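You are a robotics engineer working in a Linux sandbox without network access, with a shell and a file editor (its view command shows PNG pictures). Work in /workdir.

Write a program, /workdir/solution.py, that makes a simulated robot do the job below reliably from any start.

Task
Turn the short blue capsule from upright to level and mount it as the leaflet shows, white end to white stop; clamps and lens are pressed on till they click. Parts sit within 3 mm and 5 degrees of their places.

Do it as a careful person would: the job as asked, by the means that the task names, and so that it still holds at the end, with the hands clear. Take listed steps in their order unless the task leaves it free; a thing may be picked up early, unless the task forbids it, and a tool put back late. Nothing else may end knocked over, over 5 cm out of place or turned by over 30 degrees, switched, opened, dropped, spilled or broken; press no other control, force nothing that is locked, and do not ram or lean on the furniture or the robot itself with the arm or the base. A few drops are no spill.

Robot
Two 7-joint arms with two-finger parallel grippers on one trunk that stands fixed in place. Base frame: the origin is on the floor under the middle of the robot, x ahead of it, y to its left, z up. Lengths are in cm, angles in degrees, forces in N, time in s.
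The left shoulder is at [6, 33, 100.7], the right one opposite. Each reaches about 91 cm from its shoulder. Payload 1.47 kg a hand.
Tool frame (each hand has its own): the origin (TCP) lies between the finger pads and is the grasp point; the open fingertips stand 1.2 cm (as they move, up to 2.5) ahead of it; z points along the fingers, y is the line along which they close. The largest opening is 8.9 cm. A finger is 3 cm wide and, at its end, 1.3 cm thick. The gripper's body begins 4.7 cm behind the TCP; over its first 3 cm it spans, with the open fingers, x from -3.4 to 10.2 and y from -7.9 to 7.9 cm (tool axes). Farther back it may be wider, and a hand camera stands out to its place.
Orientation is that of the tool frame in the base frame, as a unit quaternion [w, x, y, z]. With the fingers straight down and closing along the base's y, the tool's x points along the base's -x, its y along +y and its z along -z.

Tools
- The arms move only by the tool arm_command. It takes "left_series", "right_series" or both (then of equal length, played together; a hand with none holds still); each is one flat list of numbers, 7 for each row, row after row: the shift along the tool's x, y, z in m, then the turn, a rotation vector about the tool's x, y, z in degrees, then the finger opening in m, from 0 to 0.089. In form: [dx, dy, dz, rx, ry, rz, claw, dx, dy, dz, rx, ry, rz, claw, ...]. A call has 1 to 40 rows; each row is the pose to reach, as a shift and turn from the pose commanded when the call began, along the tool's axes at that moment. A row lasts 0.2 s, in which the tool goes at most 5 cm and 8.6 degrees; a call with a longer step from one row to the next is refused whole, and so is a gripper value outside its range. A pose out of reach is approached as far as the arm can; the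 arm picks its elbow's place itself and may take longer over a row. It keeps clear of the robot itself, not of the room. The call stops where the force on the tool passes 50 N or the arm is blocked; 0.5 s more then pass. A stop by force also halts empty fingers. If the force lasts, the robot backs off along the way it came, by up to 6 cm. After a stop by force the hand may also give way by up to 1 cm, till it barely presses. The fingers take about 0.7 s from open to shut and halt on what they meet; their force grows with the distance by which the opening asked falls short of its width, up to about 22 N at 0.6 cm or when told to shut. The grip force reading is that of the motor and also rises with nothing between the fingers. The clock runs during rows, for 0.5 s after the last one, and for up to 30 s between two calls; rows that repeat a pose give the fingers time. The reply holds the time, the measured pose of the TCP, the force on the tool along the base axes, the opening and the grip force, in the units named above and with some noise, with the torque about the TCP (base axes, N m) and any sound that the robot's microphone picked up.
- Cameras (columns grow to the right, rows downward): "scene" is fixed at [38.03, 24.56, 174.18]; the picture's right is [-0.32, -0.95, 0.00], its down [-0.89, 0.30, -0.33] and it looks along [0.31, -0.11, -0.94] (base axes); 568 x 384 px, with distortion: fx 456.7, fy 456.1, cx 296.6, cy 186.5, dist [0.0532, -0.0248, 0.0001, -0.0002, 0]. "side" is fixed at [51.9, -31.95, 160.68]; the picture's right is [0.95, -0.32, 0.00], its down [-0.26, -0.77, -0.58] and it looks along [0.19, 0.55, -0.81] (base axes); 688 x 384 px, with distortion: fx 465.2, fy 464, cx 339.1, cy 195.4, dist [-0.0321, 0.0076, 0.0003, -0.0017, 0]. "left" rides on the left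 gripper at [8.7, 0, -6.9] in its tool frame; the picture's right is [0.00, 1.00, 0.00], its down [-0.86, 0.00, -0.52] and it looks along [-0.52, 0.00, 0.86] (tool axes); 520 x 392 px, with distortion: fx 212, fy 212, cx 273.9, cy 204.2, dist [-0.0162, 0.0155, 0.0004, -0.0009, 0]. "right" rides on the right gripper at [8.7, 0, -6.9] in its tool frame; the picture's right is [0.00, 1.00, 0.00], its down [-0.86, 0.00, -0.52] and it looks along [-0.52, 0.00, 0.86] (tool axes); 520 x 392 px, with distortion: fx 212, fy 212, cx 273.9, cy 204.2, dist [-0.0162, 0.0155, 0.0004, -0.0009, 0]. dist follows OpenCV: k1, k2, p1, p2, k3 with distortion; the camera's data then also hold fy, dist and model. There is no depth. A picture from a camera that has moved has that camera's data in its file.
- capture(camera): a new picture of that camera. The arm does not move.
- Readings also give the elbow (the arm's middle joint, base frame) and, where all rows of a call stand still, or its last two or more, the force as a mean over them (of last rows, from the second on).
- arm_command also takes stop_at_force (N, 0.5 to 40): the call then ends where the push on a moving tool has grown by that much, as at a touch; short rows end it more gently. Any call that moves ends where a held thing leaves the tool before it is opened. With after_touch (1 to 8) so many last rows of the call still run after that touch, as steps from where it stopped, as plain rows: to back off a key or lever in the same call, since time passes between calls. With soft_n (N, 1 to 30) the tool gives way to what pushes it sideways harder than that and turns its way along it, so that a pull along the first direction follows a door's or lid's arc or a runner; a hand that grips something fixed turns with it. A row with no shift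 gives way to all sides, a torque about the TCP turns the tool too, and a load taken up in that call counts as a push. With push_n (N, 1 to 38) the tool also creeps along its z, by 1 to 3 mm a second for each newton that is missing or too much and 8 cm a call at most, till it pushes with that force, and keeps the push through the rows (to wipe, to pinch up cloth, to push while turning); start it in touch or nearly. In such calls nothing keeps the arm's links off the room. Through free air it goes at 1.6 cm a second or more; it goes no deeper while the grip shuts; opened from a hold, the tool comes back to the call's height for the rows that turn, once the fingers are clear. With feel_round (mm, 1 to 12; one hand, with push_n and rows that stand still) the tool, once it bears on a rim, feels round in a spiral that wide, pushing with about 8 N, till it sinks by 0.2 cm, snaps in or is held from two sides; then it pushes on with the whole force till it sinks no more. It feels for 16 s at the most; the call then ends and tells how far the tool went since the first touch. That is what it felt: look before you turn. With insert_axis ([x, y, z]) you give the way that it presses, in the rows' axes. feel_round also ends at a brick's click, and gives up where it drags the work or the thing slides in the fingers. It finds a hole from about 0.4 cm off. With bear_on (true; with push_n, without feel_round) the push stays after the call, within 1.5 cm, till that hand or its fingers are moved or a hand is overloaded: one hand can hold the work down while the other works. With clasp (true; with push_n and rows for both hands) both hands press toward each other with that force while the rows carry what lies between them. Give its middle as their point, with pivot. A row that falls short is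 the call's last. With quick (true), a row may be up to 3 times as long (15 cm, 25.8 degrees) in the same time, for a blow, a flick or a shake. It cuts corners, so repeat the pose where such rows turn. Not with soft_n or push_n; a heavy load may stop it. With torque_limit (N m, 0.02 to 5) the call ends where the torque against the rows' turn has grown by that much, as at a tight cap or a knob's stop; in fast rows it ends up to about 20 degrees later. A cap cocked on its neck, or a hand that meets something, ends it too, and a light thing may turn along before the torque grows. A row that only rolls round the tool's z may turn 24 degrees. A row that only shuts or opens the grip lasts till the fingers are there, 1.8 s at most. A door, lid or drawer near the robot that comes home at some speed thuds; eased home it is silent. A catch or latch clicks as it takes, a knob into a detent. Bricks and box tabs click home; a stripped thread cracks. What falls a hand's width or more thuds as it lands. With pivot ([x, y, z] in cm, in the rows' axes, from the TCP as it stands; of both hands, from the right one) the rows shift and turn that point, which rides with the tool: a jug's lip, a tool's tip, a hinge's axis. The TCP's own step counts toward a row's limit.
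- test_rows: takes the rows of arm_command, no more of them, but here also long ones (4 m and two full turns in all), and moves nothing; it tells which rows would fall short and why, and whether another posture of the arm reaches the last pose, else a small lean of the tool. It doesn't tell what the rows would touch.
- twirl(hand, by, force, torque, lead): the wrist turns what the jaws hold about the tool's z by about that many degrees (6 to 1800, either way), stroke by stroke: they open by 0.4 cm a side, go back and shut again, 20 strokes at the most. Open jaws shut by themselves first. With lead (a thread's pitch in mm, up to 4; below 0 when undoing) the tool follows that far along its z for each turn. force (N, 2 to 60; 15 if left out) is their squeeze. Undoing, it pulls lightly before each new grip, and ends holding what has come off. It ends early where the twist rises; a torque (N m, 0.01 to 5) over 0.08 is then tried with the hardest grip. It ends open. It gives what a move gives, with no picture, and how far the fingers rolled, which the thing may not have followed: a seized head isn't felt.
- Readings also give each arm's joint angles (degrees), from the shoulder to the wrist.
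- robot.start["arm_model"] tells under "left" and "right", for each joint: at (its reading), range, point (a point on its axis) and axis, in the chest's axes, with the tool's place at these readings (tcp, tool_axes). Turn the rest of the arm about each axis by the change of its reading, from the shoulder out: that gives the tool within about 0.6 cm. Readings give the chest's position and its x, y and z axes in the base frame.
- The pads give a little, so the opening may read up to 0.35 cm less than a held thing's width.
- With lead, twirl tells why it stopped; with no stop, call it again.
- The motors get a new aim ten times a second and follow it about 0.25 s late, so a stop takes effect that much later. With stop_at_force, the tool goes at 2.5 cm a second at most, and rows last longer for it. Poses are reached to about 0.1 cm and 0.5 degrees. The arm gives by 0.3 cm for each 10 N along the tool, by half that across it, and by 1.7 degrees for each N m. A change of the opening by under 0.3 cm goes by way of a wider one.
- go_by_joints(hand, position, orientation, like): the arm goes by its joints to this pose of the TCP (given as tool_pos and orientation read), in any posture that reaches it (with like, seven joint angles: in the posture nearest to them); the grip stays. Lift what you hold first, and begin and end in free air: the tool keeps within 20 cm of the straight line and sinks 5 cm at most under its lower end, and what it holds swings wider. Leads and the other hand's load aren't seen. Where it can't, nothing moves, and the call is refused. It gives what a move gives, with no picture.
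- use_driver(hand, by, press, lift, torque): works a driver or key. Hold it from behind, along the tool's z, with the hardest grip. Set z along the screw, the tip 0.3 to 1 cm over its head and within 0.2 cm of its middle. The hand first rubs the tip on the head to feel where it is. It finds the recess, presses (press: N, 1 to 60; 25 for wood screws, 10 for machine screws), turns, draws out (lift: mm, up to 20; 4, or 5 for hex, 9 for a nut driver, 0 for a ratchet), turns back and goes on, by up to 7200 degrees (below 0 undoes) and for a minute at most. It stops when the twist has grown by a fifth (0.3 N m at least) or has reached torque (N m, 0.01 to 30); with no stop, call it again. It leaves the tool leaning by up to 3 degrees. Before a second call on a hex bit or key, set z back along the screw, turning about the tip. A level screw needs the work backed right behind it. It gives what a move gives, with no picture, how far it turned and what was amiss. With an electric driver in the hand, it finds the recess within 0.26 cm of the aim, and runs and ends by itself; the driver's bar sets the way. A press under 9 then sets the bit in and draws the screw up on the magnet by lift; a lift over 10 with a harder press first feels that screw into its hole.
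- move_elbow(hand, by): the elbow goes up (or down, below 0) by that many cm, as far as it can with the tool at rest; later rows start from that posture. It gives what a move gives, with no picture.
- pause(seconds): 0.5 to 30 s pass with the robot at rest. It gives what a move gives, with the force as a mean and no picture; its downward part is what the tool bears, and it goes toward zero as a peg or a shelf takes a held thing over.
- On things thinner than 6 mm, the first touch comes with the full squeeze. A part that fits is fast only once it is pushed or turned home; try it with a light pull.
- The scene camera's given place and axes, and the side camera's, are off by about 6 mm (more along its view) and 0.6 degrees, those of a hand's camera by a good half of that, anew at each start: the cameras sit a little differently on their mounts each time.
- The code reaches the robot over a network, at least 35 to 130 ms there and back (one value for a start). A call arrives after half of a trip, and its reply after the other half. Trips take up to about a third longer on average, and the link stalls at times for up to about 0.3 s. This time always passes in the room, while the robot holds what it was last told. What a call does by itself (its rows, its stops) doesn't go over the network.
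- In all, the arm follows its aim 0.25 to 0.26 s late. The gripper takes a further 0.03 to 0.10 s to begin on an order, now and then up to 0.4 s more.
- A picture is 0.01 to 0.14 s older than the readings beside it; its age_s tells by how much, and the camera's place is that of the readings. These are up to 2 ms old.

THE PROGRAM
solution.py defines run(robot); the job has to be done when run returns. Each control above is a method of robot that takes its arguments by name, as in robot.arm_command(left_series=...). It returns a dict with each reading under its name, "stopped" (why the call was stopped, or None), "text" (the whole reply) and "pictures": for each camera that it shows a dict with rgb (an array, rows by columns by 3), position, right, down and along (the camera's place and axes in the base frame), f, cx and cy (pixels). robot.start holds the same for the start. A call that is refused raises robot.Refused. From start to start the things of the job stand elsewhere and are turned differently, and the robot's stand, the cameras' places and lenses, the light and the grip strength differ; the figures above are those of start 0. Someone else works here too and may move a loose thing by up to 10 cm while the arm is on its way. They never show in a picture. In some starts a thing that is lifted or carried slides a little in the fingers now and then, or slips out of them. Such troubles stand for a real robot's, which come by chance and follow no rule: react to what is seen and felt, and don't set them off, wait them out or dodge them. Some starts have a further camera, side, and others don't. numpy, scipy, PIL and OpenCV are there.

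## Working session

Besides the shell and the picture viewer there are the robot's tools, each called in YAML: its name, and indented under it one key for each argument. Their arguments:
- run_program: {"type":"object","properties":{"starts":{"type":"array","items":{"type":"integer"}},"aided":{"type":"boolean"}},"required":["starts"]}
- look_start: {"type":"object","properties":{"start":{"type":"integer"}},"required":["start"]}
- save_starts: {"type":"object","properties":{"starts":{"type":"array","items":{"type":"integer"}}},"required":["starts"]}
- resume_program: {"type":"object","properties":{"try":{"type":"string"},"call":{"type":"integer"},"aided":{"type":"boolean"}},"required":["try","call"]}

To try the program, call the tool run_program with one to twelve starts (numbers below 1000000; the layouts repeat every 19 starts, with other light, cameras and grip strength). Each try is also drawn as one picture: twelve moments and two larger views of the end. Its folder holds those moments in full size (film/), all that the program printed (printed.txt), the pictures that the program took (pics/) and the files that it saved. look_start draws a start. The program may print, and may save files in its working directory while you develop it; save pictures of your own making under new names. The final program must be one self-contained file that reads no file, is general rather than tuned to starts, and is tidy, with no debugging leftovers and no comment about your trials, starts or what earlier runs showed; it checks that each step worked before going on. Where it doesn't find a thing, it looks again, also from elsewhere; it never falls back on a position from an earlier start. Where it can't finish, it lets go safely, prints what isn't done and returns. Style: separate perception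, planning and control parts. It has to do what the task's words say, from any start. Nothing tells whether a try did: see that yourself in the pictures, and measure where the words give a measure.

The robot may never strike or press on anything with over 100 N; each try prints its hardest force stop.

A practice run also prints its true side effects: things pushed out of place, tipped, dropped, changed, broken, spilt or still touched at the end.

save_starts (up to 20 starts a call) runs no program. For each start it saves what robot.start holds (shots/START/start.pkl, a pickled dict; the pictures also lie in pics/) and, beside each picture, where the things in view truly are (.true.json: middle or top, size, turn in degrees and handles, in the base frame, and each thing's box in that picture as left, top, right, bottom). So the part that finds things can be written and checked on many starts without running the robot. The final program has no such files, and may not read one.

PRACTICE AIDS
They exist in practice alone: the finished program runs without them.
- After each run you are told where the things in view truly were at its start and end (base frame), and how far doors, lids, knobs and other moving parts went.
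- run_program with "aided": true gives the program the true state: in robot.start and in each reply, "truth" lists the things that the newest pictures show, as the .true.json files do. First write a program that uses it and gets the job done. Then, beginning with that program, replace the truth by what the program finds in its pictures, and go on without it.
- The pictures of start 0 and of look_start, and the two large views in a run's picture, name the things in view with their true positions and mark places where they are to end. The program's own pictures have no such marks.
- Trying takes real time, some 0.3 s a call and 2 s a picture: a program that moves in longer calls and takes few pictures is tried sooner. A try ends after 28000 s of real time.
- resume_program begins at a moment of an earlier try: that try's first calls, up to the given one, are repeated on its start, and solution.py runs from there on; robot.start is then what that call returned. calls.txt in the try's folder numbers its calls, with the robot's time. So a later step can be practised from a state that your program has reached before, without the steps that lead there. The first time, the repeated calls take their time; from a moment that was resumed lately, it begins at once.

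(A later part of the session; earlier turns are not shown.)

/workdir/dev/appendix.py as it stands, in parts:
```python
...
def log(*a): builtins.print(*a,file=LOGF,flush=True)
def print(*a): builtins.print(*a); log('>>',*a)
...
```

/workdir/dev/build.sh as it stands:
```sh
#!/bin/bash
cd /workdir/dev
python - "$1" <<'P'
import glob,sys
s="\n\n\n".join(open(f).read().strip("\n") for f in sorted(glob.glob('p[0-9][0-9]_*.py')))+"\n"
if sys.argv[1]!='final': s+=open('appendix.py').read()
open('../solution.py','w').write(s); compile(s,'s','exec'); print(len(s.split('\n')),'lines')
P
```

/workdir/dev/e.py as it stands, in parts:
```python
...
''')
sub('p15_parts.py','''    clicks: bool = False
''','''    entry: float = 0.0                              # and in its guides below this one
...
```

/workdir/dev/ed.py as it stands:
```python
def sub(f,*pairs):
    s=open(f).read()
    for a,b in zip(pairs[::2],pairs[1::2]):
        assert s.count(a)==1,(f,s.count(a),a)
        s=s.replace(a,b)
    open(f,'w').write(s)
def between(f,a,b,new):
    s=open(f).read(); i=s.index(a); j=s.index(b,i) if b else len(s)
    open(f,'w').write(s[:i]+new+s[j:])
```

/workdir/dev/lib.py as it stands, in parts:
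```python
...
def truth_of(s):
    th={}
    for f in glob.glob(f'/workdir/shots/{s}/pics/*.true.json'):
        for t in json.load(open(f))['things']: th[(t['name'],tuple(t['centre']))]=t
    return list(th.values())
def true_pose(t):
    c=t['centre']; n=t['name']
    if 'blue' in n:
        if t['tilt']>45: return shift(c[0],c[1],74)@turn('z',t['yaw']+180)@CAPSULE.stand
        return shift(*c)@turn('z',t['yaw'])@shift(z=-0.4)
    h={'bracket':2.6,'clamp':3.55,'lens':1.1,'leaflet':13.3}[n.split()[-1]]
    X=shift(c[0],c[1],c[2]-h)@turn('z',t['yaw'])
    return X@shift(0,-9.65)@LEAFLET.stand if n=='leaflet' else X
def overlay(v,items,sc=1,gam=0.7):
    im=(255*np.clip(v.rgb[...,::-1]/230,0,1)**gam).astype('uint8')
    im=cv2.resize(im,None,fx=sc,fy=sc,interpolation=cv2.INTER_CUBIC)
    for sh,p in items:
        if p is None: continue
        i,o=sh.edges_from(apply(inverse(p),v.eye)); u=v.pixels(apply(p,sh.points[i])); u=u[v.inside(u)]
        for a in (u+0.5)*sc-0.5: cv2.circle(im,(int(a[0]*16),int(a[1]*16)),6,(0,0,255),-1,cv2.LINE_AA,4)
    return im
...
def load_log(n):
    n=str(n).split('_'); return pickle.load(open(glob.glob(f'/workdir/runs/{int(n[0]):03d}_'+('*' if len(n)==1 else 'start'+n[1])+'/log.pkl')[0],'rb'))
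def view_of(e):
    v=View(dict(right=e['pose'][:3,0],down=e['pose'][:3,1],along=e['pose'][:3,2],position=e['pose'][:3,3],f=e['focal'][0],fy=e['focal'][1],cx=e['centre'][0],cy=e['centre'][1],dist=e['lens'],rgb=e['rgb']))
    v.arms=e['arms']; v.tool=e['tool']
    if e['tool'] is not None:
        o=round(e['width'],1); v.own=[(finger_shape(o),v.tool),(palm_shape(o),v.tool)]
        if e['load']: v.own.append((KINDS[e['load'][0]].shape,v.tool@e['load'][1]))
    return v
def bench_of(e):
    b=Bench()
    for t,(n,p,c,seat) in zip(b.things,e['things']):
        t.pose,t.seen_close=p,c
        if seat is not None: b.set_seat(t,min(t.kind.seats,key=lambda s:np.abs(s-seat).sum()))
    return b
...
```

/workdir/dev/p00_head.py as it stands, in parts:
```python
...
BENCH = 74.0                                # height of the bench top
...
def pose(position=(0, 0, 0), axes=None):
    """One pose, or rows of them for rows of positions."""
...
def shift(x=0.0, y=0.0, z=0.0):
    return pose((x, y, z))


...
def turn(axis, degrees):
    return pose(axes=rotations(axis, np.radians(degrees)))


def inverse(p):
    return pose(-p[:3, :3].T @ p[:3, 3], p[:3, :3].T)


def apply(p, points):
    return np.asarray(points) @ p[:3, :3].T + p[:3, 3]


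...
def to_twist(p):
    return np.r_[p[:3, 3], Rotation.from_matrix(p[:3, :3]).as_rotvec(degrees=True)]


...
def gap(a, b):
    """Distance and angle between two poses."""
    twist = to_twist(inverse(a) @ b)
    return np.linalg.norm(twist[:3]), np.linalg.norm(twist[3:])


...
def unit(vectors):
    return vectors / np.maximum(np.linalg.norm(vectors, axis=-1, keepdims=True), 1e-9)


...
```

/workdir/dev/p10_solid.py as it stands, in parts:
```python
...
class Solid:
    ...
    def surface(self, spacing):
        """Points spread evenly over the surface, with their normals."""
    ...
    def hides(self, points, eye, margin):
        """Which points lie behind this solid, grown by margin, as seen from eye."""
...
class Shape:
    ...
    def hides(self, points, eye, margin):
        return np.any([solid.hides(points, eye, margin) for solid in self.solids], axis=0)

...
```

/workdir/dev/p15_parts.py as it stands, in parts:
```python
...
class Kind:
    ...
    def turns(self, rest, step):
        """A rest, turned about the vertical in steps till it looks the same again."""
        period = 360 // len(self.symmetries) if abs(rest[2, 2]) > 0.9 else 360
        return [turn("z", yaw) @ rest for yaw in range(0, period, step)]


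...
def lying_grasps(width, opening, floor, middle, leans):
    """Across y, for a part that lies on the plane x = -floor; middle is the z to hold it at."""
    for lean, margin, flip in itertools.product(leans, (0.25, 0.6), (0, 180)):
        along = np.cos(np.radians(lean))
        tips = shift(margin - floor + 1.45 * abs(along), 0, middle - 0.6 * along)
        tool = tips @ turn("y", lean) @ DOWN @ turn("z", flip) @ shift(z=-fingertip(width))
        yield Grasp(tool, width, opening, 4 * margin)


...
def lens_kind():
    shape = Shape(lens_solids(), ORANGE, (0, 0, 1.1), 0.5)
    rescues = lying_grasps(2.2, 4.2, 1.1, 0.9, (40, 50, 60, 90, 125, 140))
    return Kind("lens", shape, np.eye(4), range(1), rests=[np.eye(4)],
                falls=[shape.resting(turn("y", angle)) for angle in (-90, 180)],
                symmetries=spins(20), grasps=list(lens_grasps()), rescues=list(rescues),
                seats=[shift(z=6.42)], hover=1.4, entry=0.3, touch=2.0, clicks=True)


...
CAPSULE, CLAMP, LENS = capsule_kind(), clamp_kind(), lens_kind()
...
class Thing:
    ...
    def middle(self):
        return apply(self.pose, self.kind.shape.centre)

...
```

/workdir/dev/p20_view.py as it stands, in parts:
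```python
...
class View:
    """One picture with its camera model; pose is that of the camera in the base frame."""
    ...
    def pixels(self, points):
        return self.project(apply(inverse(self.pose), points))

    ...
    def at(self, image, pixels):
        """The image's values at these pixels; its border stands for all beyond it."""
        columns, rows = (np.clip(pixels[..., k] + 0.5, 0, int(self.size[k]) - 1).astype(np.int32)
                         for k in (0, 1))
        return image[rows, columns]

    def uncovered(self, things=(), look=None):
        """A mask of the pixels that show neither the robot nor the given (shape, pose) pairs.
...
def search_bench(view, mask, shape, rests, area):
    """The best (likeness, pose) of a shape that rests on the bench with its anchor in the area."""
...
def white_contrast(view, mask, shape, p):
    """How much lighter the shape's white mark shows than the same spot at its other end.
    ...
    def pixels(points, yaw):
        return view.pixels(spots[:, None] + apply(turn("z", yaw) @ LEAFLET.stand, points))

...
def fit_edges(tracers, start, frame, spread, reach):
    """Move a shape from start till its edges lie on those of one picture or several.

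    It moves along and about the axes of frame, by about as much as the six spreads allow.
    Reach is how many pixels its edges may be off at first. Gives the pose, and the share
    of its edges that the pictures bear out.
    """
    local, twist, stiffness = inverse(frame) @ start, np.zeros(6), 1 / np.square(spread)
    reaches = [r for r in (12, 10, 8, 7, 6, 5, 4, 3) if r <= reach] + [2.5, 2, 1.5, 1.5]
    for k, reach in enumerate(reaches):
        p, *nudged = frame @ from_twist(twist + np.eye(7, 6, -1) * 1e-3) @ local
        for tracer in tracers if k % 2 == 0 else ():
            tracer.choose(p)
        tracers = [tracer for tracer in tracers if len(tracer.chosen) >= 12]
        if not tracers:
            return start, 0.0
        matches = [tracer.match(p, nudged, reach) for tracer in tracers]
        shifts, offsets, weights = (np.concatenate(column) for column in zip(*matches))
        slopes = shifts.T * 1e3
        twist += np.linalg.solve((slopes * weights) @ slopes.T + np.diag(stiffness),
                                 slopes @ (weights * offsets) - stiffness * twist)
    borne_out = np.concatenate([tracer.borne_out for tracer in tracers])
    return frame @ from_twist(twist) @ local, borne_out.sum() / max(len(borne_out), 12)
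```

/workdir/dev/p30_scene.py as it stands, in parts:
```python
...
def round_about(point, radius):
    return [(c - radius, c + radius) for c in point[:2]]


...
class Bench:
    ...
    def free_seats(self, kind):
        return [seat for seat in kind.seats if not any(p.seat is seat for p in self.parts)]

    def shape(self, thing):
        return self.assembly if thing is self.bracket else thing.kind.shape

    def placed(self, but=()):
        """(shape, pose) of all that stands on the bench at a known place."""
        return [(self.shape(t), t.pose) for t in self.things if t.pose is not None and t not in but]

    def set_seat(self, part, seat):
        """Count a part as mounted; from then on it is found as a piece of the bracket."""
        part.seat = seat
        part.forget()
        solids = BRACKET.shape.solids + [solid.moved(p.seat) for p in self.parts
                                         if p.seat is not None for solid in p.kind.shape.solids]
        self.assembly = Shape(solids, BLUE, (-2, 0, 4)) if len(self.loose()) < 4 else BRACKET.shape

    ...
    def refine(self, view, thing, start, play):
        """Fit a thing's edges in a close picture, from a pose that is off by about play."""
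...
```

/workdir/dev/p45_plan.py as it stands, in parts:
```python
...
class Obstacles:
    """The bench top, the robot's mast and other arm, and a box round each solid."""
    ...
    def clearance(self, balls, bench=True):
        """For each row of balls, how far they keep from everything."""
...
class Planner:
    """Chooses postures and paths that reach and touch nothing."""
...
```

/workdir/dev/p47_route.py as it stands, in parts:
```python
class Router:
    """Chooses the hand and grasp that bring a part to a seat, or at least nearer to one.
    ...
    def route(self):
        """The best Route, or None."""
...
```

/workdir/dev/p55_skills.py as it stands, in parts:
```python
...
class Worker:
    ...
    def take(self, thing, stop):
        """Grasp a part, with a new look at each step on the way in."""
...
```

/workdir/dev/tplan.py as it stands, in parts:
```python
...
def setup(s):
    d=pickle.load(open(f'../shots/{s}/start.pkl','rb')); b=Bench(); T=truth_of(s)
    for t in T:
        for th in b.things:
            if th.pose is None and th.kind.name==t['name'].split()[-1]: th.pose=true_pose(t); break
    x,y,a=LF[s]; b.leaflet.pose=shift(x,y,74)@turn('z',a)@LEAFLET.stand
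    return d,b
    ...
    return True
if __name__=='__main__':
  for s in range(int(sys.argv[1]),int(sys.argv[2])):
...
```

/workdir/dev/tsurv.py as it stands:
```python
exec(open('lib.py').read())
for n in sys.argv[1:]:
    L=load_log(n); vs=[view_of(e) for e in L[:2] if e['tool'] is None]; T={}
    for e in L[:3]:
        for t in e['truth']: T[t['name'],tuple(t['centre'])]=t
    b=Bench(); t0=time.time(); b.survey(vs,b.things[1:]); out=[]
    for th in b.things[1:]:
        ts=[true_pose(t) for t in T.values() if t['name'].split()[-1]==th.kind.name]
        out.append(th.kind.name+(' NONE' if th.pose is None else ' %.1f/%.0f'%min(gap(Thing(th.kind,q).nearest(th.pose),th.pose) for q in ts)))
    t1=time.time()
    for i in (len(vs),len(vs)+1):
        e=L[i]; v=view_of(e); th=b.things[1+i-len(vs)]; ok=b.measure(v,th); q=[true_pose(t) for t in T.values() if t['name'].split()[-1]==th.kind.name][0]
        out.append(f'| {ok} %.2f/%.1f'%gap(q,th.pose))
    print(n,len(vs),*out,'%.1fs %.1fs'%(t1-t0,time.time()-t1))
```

```bash
cd /workdir/dev; export OMP_NUM_THREADS=1 OPENBLAS_NUM_THREADS=1; cat > tfall.py <<'E'
a=__import__('sys').argv; src=open('tplan.py').read().split("if __name__")[0]; exec(src)
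rng=np.random.default_rng(int(a[1]))
for n in range(int(a[2])):
    s=rng.integers(19); d,b=setup(s); P=Planner(d,b)
    k=rng.choice([0,1,1,3]); th=b.parts[k]; kind=th.kind
    for p in b.parts[:k]: b.set_seat(p,b.free_seats(p.kind)[0])
    f=rng.integers(len(kind.falls))
    while 1:
        X=pose(np.r_[th.middle[:2]+rng.uniform(-9,9,2),74])@turn('z',rng.uniform(0,360))@kind.falls[f]
        pts=apply(X,kind.shape.skin)
        if pts[:,0].min()>51 and Obstacles(b.placed([th]),()).clearance(np.c_[pts,np.zeros(len(pts))][None],False)[0]>0.3: break
    th.pose=X; out=[]; t0=time.time()
    for it in range(4):
        r=Router(P,th,collections.Counter()).route()
        if r is None: out.append('FAIL'); break
        out.append(f"{r.take.hand[0]}g{(kind.grasps+kind.rescues).index(r.take.grasp)} c{r.cost:.1f} "+('SEAT' if r.seat is not None else f'up{r.leave.part[2,:3].round(1)}'))
        if r.seat is not None: break
        th.pose=shift(z=BENCH-apply(r.leave.part,kind.shape.corners)[:,2].min())@r.leave.part
    print(s,kind.name,'fall',f,X[:2,3].round(),'yaw%.0f'%to_twist(X@inverse(kind.falls[f]))[5],' ; '.join(out),'%.0fs'%(time.time()-t0),flush=True)
E
python tfall.py 1 20 > o1.txt & python tfall.py 2 20 > o2.txt; wait; sort -k2,4 o1.txt o2.txt
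```

```text
14 capsule fall 1 [ 65. -17.] yaw-165 rg118 c6.4 up[1. 0. 0.] ; rg15 c1.3 SEAT 4s
6 capsule fall 1 [ 82. -16.] yaw-44 rg125 c10.3 up[1. 0. 0.] ; rg15 c2.1 SEAT 3s
5 capsule fall 2 [ 65. -17.] yaw23 rg175 c7.0 up[1. 0. 0.] ; rg17 c1.0 SEAT 4s
8 capsule fall 2 [ 74. -42.] yaw-129 rg176 c5.8 up[1. 0. 0.] ; rg30 c1.2 SEAT 4s
9 capsule fall 2 [ 68. -33.] yaw-71 rg187 c8.0 up[1. 0. 0.] ; rg15 c2.7 SEAT 4s
1 capsule fall 3 [ 72. -42.] yaw-76 rg97 c6.8 up[1. 0. 0.] ; rg21 c0.8 SEAT 4s
18 capsule fall 3 [ 58. -27.] yaw103 rg95 c10.5 up[1. 0. 0.] ; lg15 c5.3 SEAT 4s
10 clamp fall 0 [80. 29.] yaw15 lg39 c8.9 up[0. 0. 1.] ; rg0 c0.0 SEAT 3s
15 clamp fall 0 [76. 12.] yaw-144 lg27 c9.2 up[1. 0. 0.] ; lg19 c7.1 up[0. 0. 1.] ; lg0 c0.1 SEAT 8s
18 clamp fall 0 [67. 27.] yaw-23 lg10 c6.7 up[0. 0. 1.] ; rg2 c0.3 SEAT 3s
3 clamp fall 0 [60. 27.] yaw-119 lg19 c6.8 up[0. 0. 1.] ; rg0 c0.0 SEAT 4s
7 clamp fall 0 [59. 30.] yaw-39 lg10 c6.5 up[0. 0. 1.] ; rg1 c1.1 SEAT 4s
1 clamp fall 1 [63.  9.] yaw-128 rg43 c5.3 up[0. 0. 1.] ; rg0 c0.0 SEAT 4s
11 clamp fall 1 [74. 31.] yaw-111 lg48 c6.7 up[0. 0. 1.] ; lg0 c0.0 SEAT 3s
14 clamp fall 1 [62. 35.] yaw40 lg51 c5.7 up[0. 1. 0.] ; rg50 c5.1 up[0. 0. 1.] ; rg0 c0.0 SEAT 7s
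3 clamp fall 1 [58. 31.] yaw137 lg50 c7.7 up[0. 0. 1.] ; rg0 c0.0 SEAT 3s
3 clamp fall 1 [74. 37.] yaw-30 lg47 c5.3 up[0. 0. 1.] ; rg0 c0.0 SEAT 3s
4 clamp fall 1 [63. 11.] yaw-130 lg47 c6.3 up[0. 0. 1.] ; rg2 c1.0 SEAT 3s
0 clamp fall 2 [65. 30.] yaw94 lg35 c7.8 up[1. 0. 0.] ; rg10 c5.8 up[0. 0. 1.] ; lg0 c0.0 SEAT 7s
10 clamp fall 2 [66. 21.] yaw-42 lg56 c7.0 up[0. 1. 0.] ; rg47 c7.0 up[0. 0. 1.] ; rg0 c0.0 SEAT 8s
11 clamp fall 2 [69. 26.] yaw-65 lg58 c9.5 up[0. 1. 0.] ; rg47 c5.0 up[0. 0. 1.] ; lg0 c0.0 SEAT 7s
11 clamp fall 2 [71. 31.] yaw-39 lg58 c9.7 up[0. 1. 0.] ; rg47 c5.0 up[0. 0. 1.] ; lg0 c0.0 SEAT 7s
12 clamp fall 2 [57. 15.] yaw14 rg35 c7.8 up[1. 0. 0.] ; rg10 c6.0 up[0. 0. 1.] ; rg1 c0.5 SEAT 9s
17 clamp fall 2 [70. 21.] yaw42 lg35 c7.6 up[1. 0. 0.] ; rg10 c6.0 up[0. 0. 1.] ; lg2 c0.7 SEAT 9s
2 clamp fall 2 [69. 39.] yaw146 lg55 c7.4 up[0. 1. 0.] ; lg50 c6.1 up[0. 0. 1.] ; rg0 c0.0 SEAT 11s
8 clamp fall 2 [65. 35.] yaw112 lg55 c7.4 up[0. 1. 0.] ; rg50 c5.3 up[0. 0. 1.] ; rg0 c0.0 SEAT 8s
8 clamp fall 2 [73. 32.] yaw147 lg55 c6.5 up[0. 1. 0.] ; rg50 c5.3 up[0. 0. 1.] ; rg0 c0.0 SEAT 6s
8 clamp fall 2 [78. 34.] yaw-122 lg55 c6.7 up[0. 1. 0.] ; rg50 c5.3 up[0. 0. 1.] ; rg0 c0.0 SEAT 6s
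8 clamp fall 2 [80. 19.] yaw75 lg55 c6.4 up[0. 1. 0.] ; rg50 c5.3 up[0. 0. 1.] ; rg0 c0.0 SEAT 5s
9 clamp fall 2 [68. 33.] yaw-59 lg56 c7.1 up[0. 1. 0.] ; rg47 c5.3 up[0. 0. 1.] ; rg0 c0.0 SEAT 7s
10 lens fall 0 [72. 19.] yaw-114 lg20 c7.9 up[1. 0. 0.] ; lg14 c6.9 up[0. 0. 1.] ; rg0 c0.2 SEAT 22s
15 lens fall 0 [ 64. -13.] yaw-13 lg14 c6.7 up[0. 0. 1.] ; lg2 c0.4 SEAT 11s
17 lens fall 0 [57. -3.] yaw53 lg14 c7.2 up[0. 0. 1.] ; rg2 c0.8 SEAT 10s
18 lens fall 0 [73. 19.] yaw-162 lg21 c8.2 up[1. 0. 0.] ; rg14 c6.9 up[0. 0. 1.] ; rg2 c0.4 SEAT 24s
10 lens fall 1 [71.  7.] yaw-58 FAIL 6s
14 lens fall 1 [76. 22.] yaw114 FAIL 6s
15 lens fall 1 [ 69. -20.] yaw174 FAIL 6s
3 lens fall 1 [68. 12.] yaw170 FAIL 7s
5 lens fall 1 [ 68. -15.] yaw99 FAIL 7s
6 lens fall 1 [71. 26.] yaw-118 FAIL 6s
```

```bash
cd /workdir/dev; export OMP_NUM_THREADS=1 OPENBLAS_NUM_THREADS=1; python - <<'E'
from ed import *
sub('p15_parts.py','middle - 0.6 * along)','middle - 0.6 * max(along, 0))','(40, 50, 60, 90, 125, 140)','(40, 50, 60, 90, 135)')
E
cat > t.py <<'E'
exec(open('lib.py').read())
for n in ('23_0','23_2','23_3','23_5','23_10'):
    L=load_log(n); e=L[3]; v=view_of(e); b=bench_of(e); th=b.parts[0]
    q=[true_pose(t) for t in e['truth'] if 'blue' in t['name']][0]
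    mask=v.uncovered(b.placed([th,b.leaflet])); shape=CAPSULE.shape
    s,p=search_bench(v,mask,shape,CAPSULE.turns(CAPSULE.stand,10),round_about(th.middle,4))
    p2,sup=b.refine(v,th,p,0.4)
    print(n,s,gap(p,q),sup,gap(p2,q),white_contrast(v,mask,shape,p2))
    mark, normals = shape.solids[0].surface(0.2)
    for end in (p2,p2@turn('z',180)):
        eye = apply(inverse(end), v.eye); facing = (normals * unit(eye - mark)).sum(1); vis=~shape.hides(mark, eye, -0.02)
        print('   ',facing.max(),facing[vis].max(),vis.sum())
E
python t.py
```

```text
23_0 1.0893254801630974 (np.float64(0.10346447575749591), np.float64(4.945775104759619)) 0.9253731343283582 (np.float64(0.3439495191303953), np.float64(0.3971077964360437)) 0.0
    0.8280332642761716 0.8280332642761716 215
    0.8432187743015713 0.8432187743015713 194
23_2 1.0737932305783033 (np.float64(0.11211856910486287), np.float64(1.5684626576406353)) 0.9283018867924528 (np.float64(0.3674593311576993), np.float64(0.5957664970112354)) 0.0
    0.8136015821534799 0.8136015821534799 218
    0.85014268505061 0.8455481567296456 209
23_3 1.0953535847365856 (np.float64(0.19942406100027132), np.float64(0.7395465197483083)) 0.9283018867924528 (np.float64(0.24193312822910423), np.float64(0.043272657563146015)) 0.0
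    0.8263834881408856 0.8263834881408856 216
    0.8389423033361191 0.8389423033361191 192
23_5 1.0602025911211967 (np.float64(0.1364086644360583), np.float64(1.4487788213842847)) 0.9176029962546817 (np.float64(0.4328700284595913), np.float64(0.6616902106292468)) 0.0
    0.8115615767401784 0.8115615767401784 220
    0.8545461010421445 0.8545461010421445 200
23_10 1.0930726416409016 (np.float64(0.0777423579805414), np.float64(2.4605823721755193)) 0.9097744360902256 (np.float64(0.25514729703291494), np.float64(1.1962333147347937)) 0.0
    0.8132364101739171 0.8132364101739171 219
    0.8517290184930616 0.8460818780312044 209
```

```bash
cd /workdir/dev; export OMP_NUM_THREADS=1 OPENBLAS_NUM_THREADS=1; cat > t.py <<'E'
exec(open('lib.py').read())
ims=[]
for n in ('23_0','23_2','23_3'):
    L=load_log(n); e=L[3]; v=view_of(e); b=bench_of(e); th=b.parts[0]
    mask=v.uncovered(b.placed([th,b.leaflet])); im=overlay(v,[(CAPSULE.shape,th.pose)]); im[mask==0]=im[mask==0]//2+np.uint8([0,60,0]); ims.append(im)
cv2.imwrite('/workdir/m1.png',np.hstack(ims))
E
python t.py
```

```text
(no output)
```

View /workdir/m1.png

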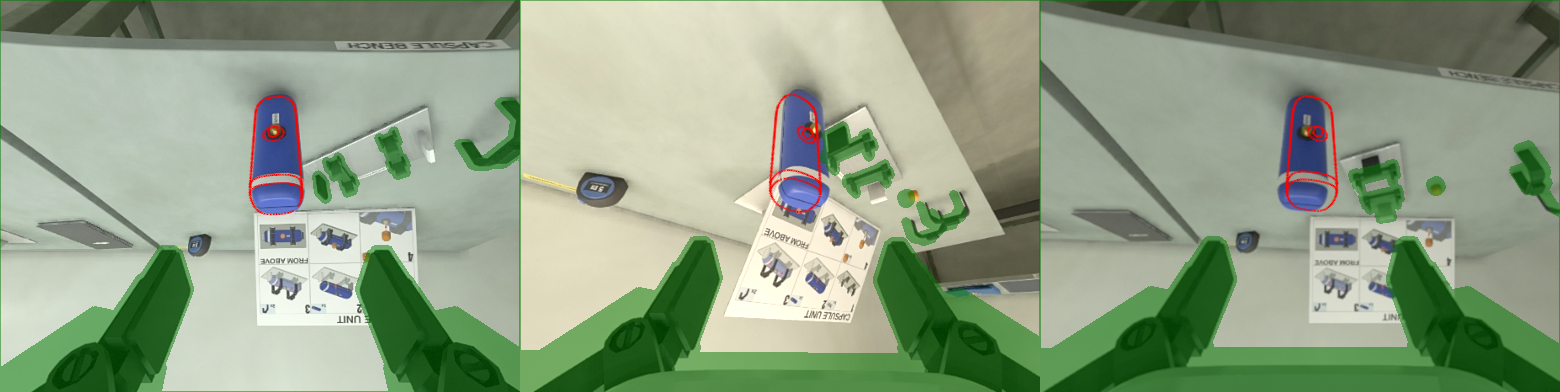

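```bash
cd /workdir/dev; export OMP_NUM_THREADS=1 OPENBLAS_NUM_THREADS=1; python - <<'E'
from ed import *
sub('p20_view.py','''        facing = (normals * unit(eye - mark)).sum(1)
        shown = (facing > 0.6 * facing.max()) & ~shape.hides(mark, eye, -0.02)
        spots = view.pixels(apply(end, mark[shown]))
''','''        facing = (normals * unit(eye - mark)).sum(1) * ~shape.hides(mark, eye, -0.02)
        shown = facing > 0.6 * np.sort(facing)[-30]
        spots = view.pixels(apply(end, mark[shown]))
''')
E
cat > t.py <<'E'
exec(open('lib.py').read())
print(collections.Counter(t['name'] for s in range(19) for t in truth_of(s)))
ims=[]
for s in range(18):
    d=pickle.load(open(f'../shots/{s}/start.pkl','rb')); v=View(d['pictures']['scene'])
    xs,ys=np.meshgrid(np.arange(112,44,-0.4),np.arange(75,-75,-0.4),indexing='ij')
    im=v.at(v.rgb,v.pixels(np.stack([xs,ys,xs*0+74],-1)))[...,::-1].astype('uint8').copy()
    cv2.rectangle(im,(int((75-45)/.4),int((112-82)/.4)),(int((75+45)/.4),int((112-50)/.4)),(0,0,255)); cv2.putText(im,str(s),(3,14),0,.5,(0,255,255)); ims.append(im)
cv2.imwrite('/workdir/m1.png',np.vstack([np.hstack(ims[k:k+3]) for k in range(0,18,3)]))
E
python t.py
```

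```text
Counter({'black strap clamp': 38, 'capsule bracket': 19, 'short blue capsule': 19, 'orange lens': 19})
```

View /workdir/m1.png

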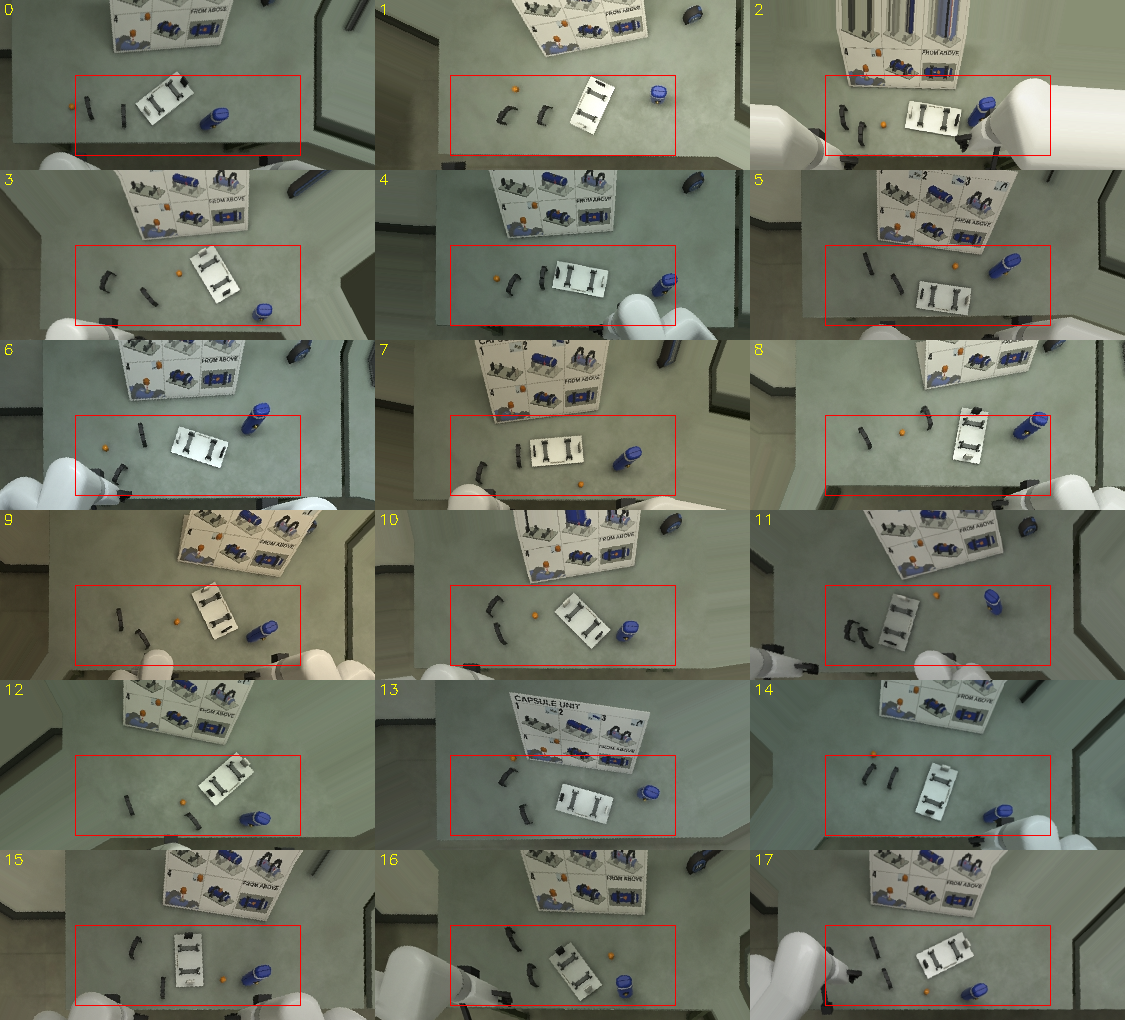

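```bash
cd /workdir/dev; export OMP_NUM_THREADS=1 OPENBLAS_NUM_THREADS=1; python tsurv.py 23_0 23_2 23_3 23_5 23_6 23_7 > o1.txt & python tsurv.py 23_8 23_9 23_10 23_11 23_12 23_13 > o2.txt; wait; cat o1.txt o2.txt | cut -d'|' -f2-; ./build.sh
```

```text
 True 0.11/0.4 | True 0.34/0.5 11.3s 5.6s
 True 0.23/0.7 | True 0.37/0.7 4.6s 1.9s
 False 1.83/0.1 | True 0.24/0.1 8.0s 1.1s
 True 0.18/0.1 | True 0.43/0.9 4.5s 1.0s
 True 0.06/0.5 | True 0.14/0.4 8.5s 1.0s
 True 0.04/0.1 | True 0.39/0.7 7.6s 1.2s
 True 0.07/0.2 | True 0.35/0.8 12.7s 5.2s
 False 0.69/0.1 | True 0.39/0.0 7.8s 1.9s
 False 0.40/0.9 | True 0.25/1.4 8.2s 1.0s
 False 1.02/0.7 | True 0.28/0.3 8.9s 0.9s
 False 0.79/0.6 | True 0.35/1.1 6.1s 1.3s
 True 0.13/0.5 | True 0.38/1.2 5.2s 1.3s
2156 lines
```

run_program:
  starts: [3,5,9,11,12]
  aided: true

```text
start 3: the program ran to its end; ended at 529 s after 284 calls; force stops 0; side effects: none; picture: runs/024_start3/film.png
truly, at the start (base frame, cm): capsule bracket middle [71.6, -10.0, 76.6], turned 31.0 degrees; short blue capsule middle [55.1, -27.5, 82.5], turned 178.0 degrees; black strap clamp middle [67.7, 31.4, 77.5], turned -112.0 degrees; black strap clamp middle [62.0, 15.3, 77.5], turned -49.0 degrees; orange lens middle [71.7, 4.1, 75.1], turned -178.0 degrees
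truly, at the end (base frame, cm): capsule bracket middle [71.6, -9.9, 76.6], turned 31.0 degrees; short blue capsule middle [71.5, -9.9, 78.5], turned 31.0 degrees; black strap clamp middle [67.7, -12.2, 78.4], turned -149.0 degrees; black strap clamp middle [75.5, -7.5, 78.4], turned 31.0 degrees; orange lens middle [71.5, -9.9, 81.5], turned -123.0 degrees
Trouble: the clamp is not where the grasp was planned.
Trouble: the clamp is no longer where it was.
Done: capsule, both clamps and lens are mounted.

start 5: the program ran to its end; ended at 298 s after 171 calls; force stops 0; side effects: none; picture: runs/024_start5/film.png
truly, at the start (base frame, cm): capsule bracket middle [61.0, -2.2, 76.6], turned -99.0 degrees; short blue capsule middle [70.4, -23.1, 82.5], turned -159.0 degrees; black strap clamp middle [74.4, 27.5, 77.5], turned -71.0 degrees; black strap clamp middle [66.2, 16.3, 77.5], turned -62.0 degrees; orange lens middle [73.7, -7.0, 75.1], turned 7.0 degrees
truly, at the end (base frame, cm): capsule bracket middle [60.8, -1.9, 76.6], turned -100.0 degrees; short blue capsule middle [60.7, -1.9, 78.5], turned -100.0 degrees; black strap clamp middle [60.0, -6.5, 78.4], turned -100.0 degrees; black strap clamp middle [61.5, 2.6, 78.4], turned -100.0 degrees; orange lens middle [60.7, -1.9, 81.5], turned 74.0 degrees
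Trouble: the lens is not where the grasp was planned.
Done: capsule, both clamps and lens are mounted.

start 9: the program ran to its end; ended at 1860 s after 1014 calls; force stops 0; side effects: cm strap0 on the floor; picture: runs/024_start9/film.png
truly, at the start (base frame, cm): capsule bracket middle [73.0, -11.8, 76.6], turned 27.0 degrees; short blue capsule middle [62.2, -27.2, 82.5], turned -159.0 degrees; black strap clamp middle [68.6, 26.3, 77.5], turned -81.0 degrees; black strap clamp middle [60.9, 17.3, 77.5], turned -55.0 degrees; orange lens middle [68.4, 3.3, 75.1], turned 84.0 degrees
truly, at the end (base frame, cm): capsule bracket middle [72.7, -11.9, 76.6], turned 27.0 degrees; short blue capsule middle [72.7, -11.8, 78.5], turned 27.0 degrees; black strap clamp middle [19.3, -18.6, 0.8], turned -13.0 degrees; black strap clamp middle [68.6, -14.0, 78.4], turned -153.0 degrees; orange lens middle [68.4, 3.3, 75.1], turned 84.0 degrees
Trouble: the capsule slipped out of the fingers.
Trouble: the capsule slipped out of the fingers.
Trouble: the clamp slipped out of the fingers.
Trouble: the clamp is nowhere to be seen.
Trouble: the clamp is nowhere to be seen.
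Trouble: the clamp is nowhere to be seen.
Trouble: the clamp is nowhere to be seen.
Trouble: the clamp is nowhere to be seen.
Trouble: the right arm does not reach its aim.
Trouble: the right arm does not reach its aim.
Trouble: the right arm does not reach its aim.
Trouble: the right arm does not reach its aim.
Trouble: the right arm does not reach its aim.
Trouble: the right arm does not reach its aim.
Trouble: the right arm does not reach its aim.
Trouble: the right arm does not reach its aim.
Trouble: the clamp slipped out of the fingers.
Trouble: the clamp slipped out of the fingers.
Trouble: the clamp is nowhere to be seen.
Not mounted: clamp, clamp, lens

start 11: the program ran to its end; ended at 467 s after 250 calls; force stops 0; side effects: none; picture: runs/024_start11/film.png
truly, at the start (base frame, cm): capsule bracket middle [68.6, 14.5, 76.6], turned -17.0 degrees; short blue capsule middle [73.2, -23.6, 82.5], turned 142.0 degrees; black strap clamp middle [64.8, 32.0, 77.5], turned -103.0 degrees; black strap clamp middle [62.0, 26.7, 77.5], turned -71.0 degrees; orange lens middle [79.1, -0.6, 75.1], turned -2.0 degrees
truly, at the end (base frame, cm): capsule bracket middle [68.7, 14.8, 76.6], turned -17.0 degrees; short blue capsule middle [68.7, 14.8, 78.5], turned -17.0 degrees; black strap clamp middle [64.3, 16.2, 78.4], turned -17.0 degrees; black strap clamp middle [73.1, 13.5, 78.4], turned 163.0 degrees; orange lens middle [68.7, 14.8, 81.5], turned 25.0 degrees
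Trouble: the clamp slipped out of the fingers.
Done: capsule, both clamps and lens are mounted.

start 12: the program ran to its end; ended at 337 s after 194 calls; force stops 0; side effects: none; picture: runs/024_start12/film.png
truly, at the start (base frame, cm): capsule bracket middle [72.7, -16.3, 76.6], turned -49.0 degrees; short blue capsule middle [55.6, -24.0, 82.5], turned 157.0 degrees; black strap clamp middle [61.9, 22.6, 77.5], turned -71.0 degrees; black strap clamp middle [55.5, -2.5, 77.5], turned -52.0 degrees; orange lens middle [63.3, 1.2, 75.1], turned -49.0 degrees
truly, at the end (base frame, cm): capsule bracket middle [72.8, -16.2, 76.6], turned -49.0 degrees; short blue capsule middle [72.8, -16.3, 78.5], turned -49.0 degrees; black strap clamp middle [75.8, -19.7, 78.4], turned 131.0 degrees; black strap clamp middle [69.8, -12.8, 78.4], turned 131.0 degrees; orange lens middle [72.8, -16.3, 81.5], turned -116.0 degrees
Done: capsule, both clamps and lens are mounted.
```

```bash
cd /workdir/runs; cat > ../dev/ov.sh <<'E'
#!/bin/bash
grep -E "^>>|^ROUTE|^STATE|SPACE|FREEFIT|SETTLED|SHOWS.*False|SEAT = False|^CPU" /workdir/runs/$1/log.txt | tail -n +${2:-6} | sed -E 's/ q=\[[^]]*\]//g; s/ +/ /g' | cut -c1-190
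E
chmod +x ../dev/ov.sh; ../dev/ov.sh 024_start9 | head -75
```

```text
STATE leaflet [ 99.4 -18.9 87.3] 0 -98.0
ROUTE capsule right g31 c=2.4 at [ 62.47 -27.17 82.48] up[1. 0. 0.] -> right g31 c=0.0 at [ 59.83 -33. 76.22] up[0. 0. 1.] DOWN 1.7s
STATE capsule [ 59.9 -33. 76.6] 0 60.0
ROUTE capsule right g9 c=0.0 at [ 59.88 -32.96 76.22] up[0. 0. 1.] -> right g9 c=0.0 at [ 73.17 -11.98 78.08] up[0. 0. 1.] SEAT 1.6s
STATE capsule [ 72.9 -11.8 79.4] 9 28.0
>> Trouble: the capsule slipped out of the fingers.
 SPACE capsule 1.03 [ 73.1 -11.82 78.97] ERRC [ 0.12 -0.03 -0.03] tilt 12 vs 9 yaw 29 vs 28.0 z79.4 9.4s
 FREEFIT 0.68 ERRC [-0.01 0.09 -0.06] tilt 10 vs 9 yaw 28 vs 28.0 z79.4
 SETTLED capsule [ 72.96 -11.72 78.95] [ 0.15 -0.09 0.98] ERRC [-0.01 0.09 -0.06] tilt 10 vs 9 yaw 28 vs 28.0 z79.4
ROUTE capsule right g6 c=0.0 at [ 72.96 -11.72 78.95] up[ 0.2 -0.1 1. ] -> right g6 c=0.0 at [ 72.86 -11.72 78.08] up[0. 0. 1.] SEAT 3.2s
>> Trouble: the capsule slipped out of the fingers.
 SPACE capsule 1.04 [ 72.85 -11.88 79.16] ERRC [-0.04 -0.04 0.15] tilt 14 vs 13 yaw 29 vs 27.0 z79.4 6.5s
 FREEFIT 0.82 ERRC [-0.01 0.06 0.15] tilt 14 vs 13 yaw 27 vs 27.0 z79.4
 SETTLED capsule [ 72.87 -11.79 79.16] [ 0.14 -0.19 0.97] ERRC [-0.01 0.06 0.15] tilt 14 vs 13 yaw 27 vs 27.0 z79.4
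ROUTE capsule right g11 c=0.0 at [ 72.87 -11.79 79.16] up[ 0.1 -0.2 1. ] -> right g11 c=0.0 at [ 72.93 -11.81 78.08] up[0. 0. 1.] SEAT 3.6s
STATE measure [105. -47.1 77.3] 1 -65.0
STATE capsule [ 72.7 -11.8 78.5] 0 27.0
ROUTE clamp left g0 c=0.0 at [61.37 17.75 74. ] up[0. 0. 1.] -> left g0 c=0.0 at [58.31 0. 74. ] up[0. 0. 1.] DOWN 3.2s
STATE clamp [58.4 -0.2 77.5] 0 0.0
ROUTE clamp right g0 c=0.0 at [58.31 0. 74. ] up[0. 0. 1.] -> right g0 c=0.0 at [ 68.57 -13.93 74.85] up[0. 0. 1.] SEAT 3.5s
STATE clamp [ 68.6 -14. 78.6] 0 -153.0
>> Trouble: the clamp slipped out of the fingers.
 SPACE clamp 0.24 [36.72 56.29 90.53] ERR [-34.61 -26.79 16.58 173.3 8.99 7.48] tilt0 8.7s
 SPACE clamp 0.47 [ 70.84 -16.34 76.77] ERR [ -0.93 3.1 1.72 67.88 7.59 -14.38] tilt0 4.7s
 SPACE clamp 0.64 [87.09 56.07 72.58] ERR [ 26.51 -22.92 -1.37 35.42 58.66 52.29] tilt0 4.3s
 FREEFIT 0.31 ERR [ 26.5 -22.91 -1.25 36.21 57.53 55.54] tilt0
 SPACE clamp 0.62 [ 57.8 -71.74 70.18] ERR [ 35.84 46.54 -4.87 29.17 -51.7 59.27] tilt0 4.6s
 FREEFIT 0.22 ERR [ 35.21 46.34 -5.6 29.49 -37.77 61.52] tilt0
 SPACE clamp 0.41 [37.18 33.45 93.35] ERR [-11.97 -29.92 19.4 6.28 169.49 -6.73] tilt0 5.2s
 SPACE clamp 0.22 [38.16 -8.17 86.89] ERR [-24.48 19.01 11.84 -81.86 22.9 61.43] tilt0 5.0s
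>> Trouble: the clamp is nowhere to be seen.
 SPACE clamp 0.23 [37.1 56.36 90.74] ERR [ 34.61 26.41 16.79 -1.53 -172.23 2.07] tilt0 4.3s
 SPACE clamp 0.50 [ 70.68 -16.21 77.25] ERR [ -0.85 2.91 2.2 70.52 8.47 -15.12] tilt0 4.1s
 SPACE clamp 0.64 [87.85 57.85 71.92] ERR [ 28.15 -23.95 -2.03 10.02 42.62 64.92] tilt0 4.0s
 FREEFIT 0.33 ERR [ 28.5 -23.94 -2.01 9.08 40.11 68.9 ] tilt0
 SPACE clamp 0.63 [ 57.77 -71.56 70.22] ERR [ 35.78 46.37 -4.83 28.73 -48.05 59.51] tilt0 4.2s
 FREEFIT 0.20 ERR [ 34.96 46.12 -5.04 32.37 -36.51 62.69] tilt0
 SPACE clamp 0.41 [37.15 32.62 93.54] ERR [ 11.17 30.07 19.59 -173.66 7.49 5.6 ] tilt0 4.4s
 SPACE clamp 0.43 [ 38.51 -26.63 87.02] ERR [-32.54 2.41 11.97 44.61 -31.69 -0.81] tilt0 4.6s
>> Trouble: the clamp is nowhere to be seen.
 SPACE clamp 0.25 [38.03 50.25 86.81] ERR [-28.44 -26.44 12.86 32.32 -99.9 57.42] tilt0 4.0s
 SPACE clamp 0.49 [ 70.9 -16.24 76.65] ERR [ -1.03 3.03 1.6 67.73 9.15 -15.44] tilt0 4.1s
 SPACE clamp 0.62 [87.94 58.13 72.32] ERR [ 28.41 -24.08 -1.63 7.78 44.73 64.17] tilt0 4.5s
 FREEFIT 0.30 ERR [ 28.33 -23.93 -1.75 9.79 43.37 65.79] tilt0
 SPACE clamp 0.62 [ 56.12 -62.26 78.18] ERR [ 33.03 37.33 3.13 -66.89 118.16 20.19] tilt0 4.9s
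 FREEFIT 0.26 ERR [ 33.52 37.33 3.27 -69.24 118.29 25.06] tilt0
 SPACE clamp 0.27 [35.17 10.43 91.52] ERR [-10.44 35.5 17.57 -65.73 -70.2 45.79] tilt0 5.1s
 SPACE clamp 0.41 [ 36.49 -27.2 85.96] ERR [-34.6 2.82 10.91 44.55 -3.48 -2.73] tilt0 4.6s
>> Trouble: the clamp is nowhere to be seen.
 SPACE clamp 0.23 [37.16 56.65 90.48] ERR [ 34.89 26.3 16.53 5.53 -168.6 -11.58] tilt0 4.5s
 SPACE clamp 0.48 [ 69.3 -11.11 76.78] ERR [ -1.93 -2.26 1.73 -50.44 18.85 -4.52] tilt0 4.3s
 SPACE clamp 0.64 [86.33 56.12 74.52] ERR [ 26.67 -22.18 0.57 46.27 66.84 46.93] tilt0 4.1s
 FREEFIT 0.31 ERR [ 26.43 -22.13 0.77 48.63 65.93 48.91] tilt0
 SPACE clamp 0.63 [ 59.51 -71.79 70.25] ERR [ 34.34 47.36 -4.8 33.27 -50.34 58. ] tilt0 4.4s
 FREEFIT 0.19 ERR [ 33.77 46.7 -5.07 29.64 -37.71 61.65] tilt0
 SPACE clamp 0.31 [38.54 10.8 91.33] ERR [ 10.6 -32.11 17.38 93.94 44.33 20.67] tilt0 3.8s
 SPACE clamp 0.25 [39.33 -6.96 89.83] ERR [-22.89 19.57 14.78 -35.95 -97.75 -33.14] tilt0 4.0s
>> Trouble: the clamp is nowhere to be seen.
 SPACE clamp 0.24 [37.22 56.47 90.38] ERR [ 34.71 26.27 16.43 1.71 -177.81 0.87] tilt0 4.1s
 SPACE clamp 0.50 [ 71.16 -15.86 76.72] ERR [ -1.44 2.82 1.67 67.73 15.3 -16.52] tilt0 3.9s
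 SPACE clamp 0.65 [87.28 56.34 72.89] ERR [ 26.75 -23.15 -1.06 34.9 60.82 51.05] tilt0 3.4s
 FREEFIT 0.31 ERR [ 26.63 -23.31 -1.06 35.63 61.74 53.75] tilt0
 SPACE clamp 0.62 [ 56.97 -71.77 70.24] ERR [ 36.59 46.2 -4.81 28.94 -51.65 58.73] tilt0 3.6s
 FREEFIT 0.21 ERR [ 36.13 45.77 -5.44 26.05 -40.37 59.66] tilt0
 SPACE clamp 0.28 [35.77 12.11 91.53] ERR [ -8.88 34.64 17.58 -65.05 -71.28 34.91] tilt0 3.8s
 SPACE clamp 0.41 [ 41.58 -28.29 92.09] ERR [ -30.56 -0.47 17.04 44.01 -115.13 -11.55] tilt0 5.9s
>> Trouble: the clamp is nowhere to be seen.
 SPACE clamp 0.24 [36.83 56.71 90.58] ERR [ 35. 26.62 16.63 6.95 -170.64 -3.94] tilt0 4.5s
 SPACE clamp 0.48 [ 70.86 -15.59 75.81] ERR [ 1.3 -2.44 0.76 -42.37 -12.27 -17.95] tilt0 4.7s
 SPACE clamp 0.67 [86.11 56.02 74.95] ERR [ 26.61 -21.95 1. 47.19 68.91 49.86] tilt0 4.2s
 FREEFIT 0.40 ERR [ 26.27 -22.08 1.02 47.05 67.52 50.18] tilt0
 SETTLED clamp [86.15 55.62 77.92] [-0. 1. 0.] ERR [ 26.22 -21.92 3.97 72.49 64.03 64.03] tilt0
ROUTE clamp left g0 c=0.0 at [68.81 26.24 74. ] up[0. 0. 1.] -> left g0 c=0.0 at [58.31 0. 74. ] up[0. 0. 1.] DOWN 4.3s
ROUTE clamp right g2 c=0.0 at [58.31 0. 74. ] up[0. 0. 1.] -> right g2 c=0.0 at [ 68.55 -13.95 74.85] up[0. 0. 1.] SEAT 4.0s
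>> Trouble: the right arm does not reach its aim.
```

```bash
cd /workdir/runs; ../dev/ov.sh 024_start3; echo; ../dev/ov.sh 024_start11; ../dev/ov.sh 024_start5 | grep -A3 -B3 ">>"
```

```text
STATE leaflet [96.8 -1. 87.3] 0 -84.0
ROUTE capsule left g34 c=0.2 at [ 55.16 -27.67 82.48] up[1. 0. 0.] -> left g34 c=0.8 at [ 59.83 -33. 76.22] up[0. 0. 1.] DOWN 1.8s
STATE capsule [ 59.8 -32.9 76.6] 0 120.0
ROUTE capsule right g9 c=0.0 at [ 59.8 -32.8 76.22] up[0. 0. 1.] -> right g9 c=0.0 at [ 71.68 -10.06 78.08] up[0. 0. 1.] SEAT 1.9s
STATE measure [105. -42.1 77.3] 1 -65.0
STATE capsule [ 71.5 -10. 78.5] 0 31.0
ROUTE clamp left g0 c=0.0 at [67.72 33.86 74. ] up[0. 0. 1.] -> left g0 c=0.0 at [58.31 0. 74. ] up[0. 0. 1.] DOWN 2.8s
>> Trouble: the clamp is not where the grasp was planned.
ROUTE clamp left g0 c=0.0 at [67.61 31.26 74. ] up[0. 0. 1.] -> left g0 c=0.0 at [58.31 0. 74. ] up[0. 0. 1.] DOWN 3.1s
STATE clamp [69.2 22.6 74.8] 90 167.0
>> Trouble: the clamp is no longer where it was.
 SPACE clamp 0.98 [65.73 22.37 74.41] ERRC [ 0.05 0.1 -0.63] tilt 94 vs 90 yaw -9 vs 167.0 z74.8 6.8s
 FREEFIT 0.86 ERRC [ 0.05 -0.01 -0.35] tilt 91 vs 90 yaw -11 vs 167.0 z74.8
 SETTLED clamp [65.73 22.26 74.8 ] [1. 0. 0.] ERRC [ 0.05 -0.01 0. ] tilt 90 vs 90 yaw -175 vs 167.0 z74.8
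ROUTE clamp left g39 c=0.1 at [65.73 22.26 74.8 ] up[1. 0. 0.] -> left g39 c=2.1 at [64.31 6. 74. ] up[0. 0. 1.] DOWN 3.6s
STATE clamp [64.1 5.9 77.5] 0 -150.0
ROUTE clamp right g2 c=0.0 at [64.31 6. 74. ] up[0. 0. 1.] -> right g2 c=0.0 at [ 67.57 -12.37 74.85] up[0. 0. 1.] SEAT 3.5s
STATE clamp [ 67.6 -12.3 78.4] 0 -149.0
ROUTE clamp left g1 c=0.0 at [61.94 15.37 74. ] up[0. 0. 1.] -> left g1 c=0.0 at [58.31 3. 74. ] up[0. 0. 1.] DOWN 1.2s
STATE clamp [58.4 2.9 77.5] 0 0.0
ROUTE clamp right g3 c=0.0 at [58.31 3. 74. ] up[0. 0. 1.] -> right g3 c=0.3 at [75.44 -7.45 74.85] up[0. 0. 1.] SEAT 1.1s
STATE clamp [75.5 -7.5 78.4] 0 31.0
ROUTE lens right g3 c=0.9 at [71.58 4.15 74. ] up[0. 0. 1.] -> right g3 c=0.5 at [ 71.7 -10.04 80.42] up[0. 0. 1.] SEAT 4.3s
STATE lens [71.5 -9.9 81.5] 0 -123.0
>> Done: capsule, both clamps and lens are mounted.
CPU 95.540231094

STATE leaflet [100.2 -4.5 87.3] 0 -75.0
ROUTE capsule right g21 c=0.7 at [ 73.25 -23.83 82.48] up[1. 0. 0.] -> right g21 c=0.0 at [59.83 -6. 76.22] up[0. 0. 1.] DOWN 1.7s
STATE measure [105. -37.1 77.3] 1 -65.0
STATE capsule [59.6 -6. 76.6] 0 0.0
ROUTE capsule left g15 c=0.0 at [59.54 -5.94 76.22] up[0. 0. 1.] -> left g15 c=0.0 at [68.6 14.69 78.08] up[0. 0. 1.] SEAT 2.2s
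STATE capsule [68.5 14.6 78.5] 0 -17.0
ROUTE clamp left g0 c=0.0 at [63.04 32.78 74. ] up[0. 0. 1.] -> left g0 c=0.0 at [64.05 16.08 74.85] up[0. 0. 1.] SEAT 3.3s
STATE clamp [81.7 29.3 78.6] 109 -53.0
STATE clamp [71.4 27.1 74.8] 90 -135.0
>> Trouble: the clamp slipped out of the fingers.
 SPACE clamp 0.95 [68.02 28.2 74.35] ERRC [-0.03 -0.02 -0.55] tilt 92 vs 90 yaw -76 vs -135.0 z74.8 6.9s
 FREEFIT 0.79 ERRC [-0.1 -0.05 -0.19] tilt 91 vs 90 yaw -41 vs -135.0 z74.8
 SETTLED clamp [67.93 28.11 74.8 ] [ 1. -0. 0.] ERRC [-0.1 -0.05 0. ] tilt 90 vs 90 yaw 161 vs -135.0 z74.8
ROUTE clamp left g39 c=0.8 at [67.93 28.11 74.8 ] up[ 1. -0. 0.] -> left g39 c=2.2 at [67.31 0. 74. ] up[0. 0. 1.] DOWN 3.7s
STATE clamp [67. -0.1 77.5] 0 -150.0
ROUTE clamp left g2 c=0.0 at [62.25 26.78 74. ] up[0. 0. 1.] -> left g2 c=0.0 at [72.73 13.27 74.85] up[0. 0. 1.] SEAT 3.1s
STATE clamp [73. 13.3 78.4] 0 163.0
ROUTE clamp left g1 c=0.2 at [67.31 0. 74. ] up[0. 0. 1.] -> left g1 c=0.0 at [64.3 16. 74.85] up[0. 0. 1.] SEAT 1.4s
STATE clamp [64.3 16.2 78.4] 0 -17.0
ROUTE lens right g3 c=2.6 at [78.9 -0.79 74. ] up[0. 0. 1.] -> right g3 c=2.2 at [68.74 14.85 80.42] up[0. 0. 1.] SEAT 4.5s
STATE lens [68.7 14.8 81.5] 0 25.0
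>> Done: capsule, both clamps and lens are mounted.
CPU 95.137324452
STATE clamp [60.1 -6.7 78.4] 0 -99.0
ROUTE lens right g2 c=0.3 at [73.47 -6.74 74. ] up[0. 0. 1.] -> right g2 c=0.0 at [60.79 -2.26 80.42] up[0. 0. 1.] SEAT 5.5s
STATE lens [76.6 -2.4 75.1] 0 56.0
>> Trouble: the lens is not where the grasp was planned.
ROUTE lens right g3 c=1.4 at [76.57 -2.53 74. ] up[0. 0. 1.] -> right g3 c=0.5 at [60.79 -2.26 80.42] up[0. 0. 1.] SEAT 4.9s
STATE lens [60.7 -1.9 81.5] 0 74.0
>> Done: capsule, both clamps and lens are mounted.
CPU 61.129613617
```

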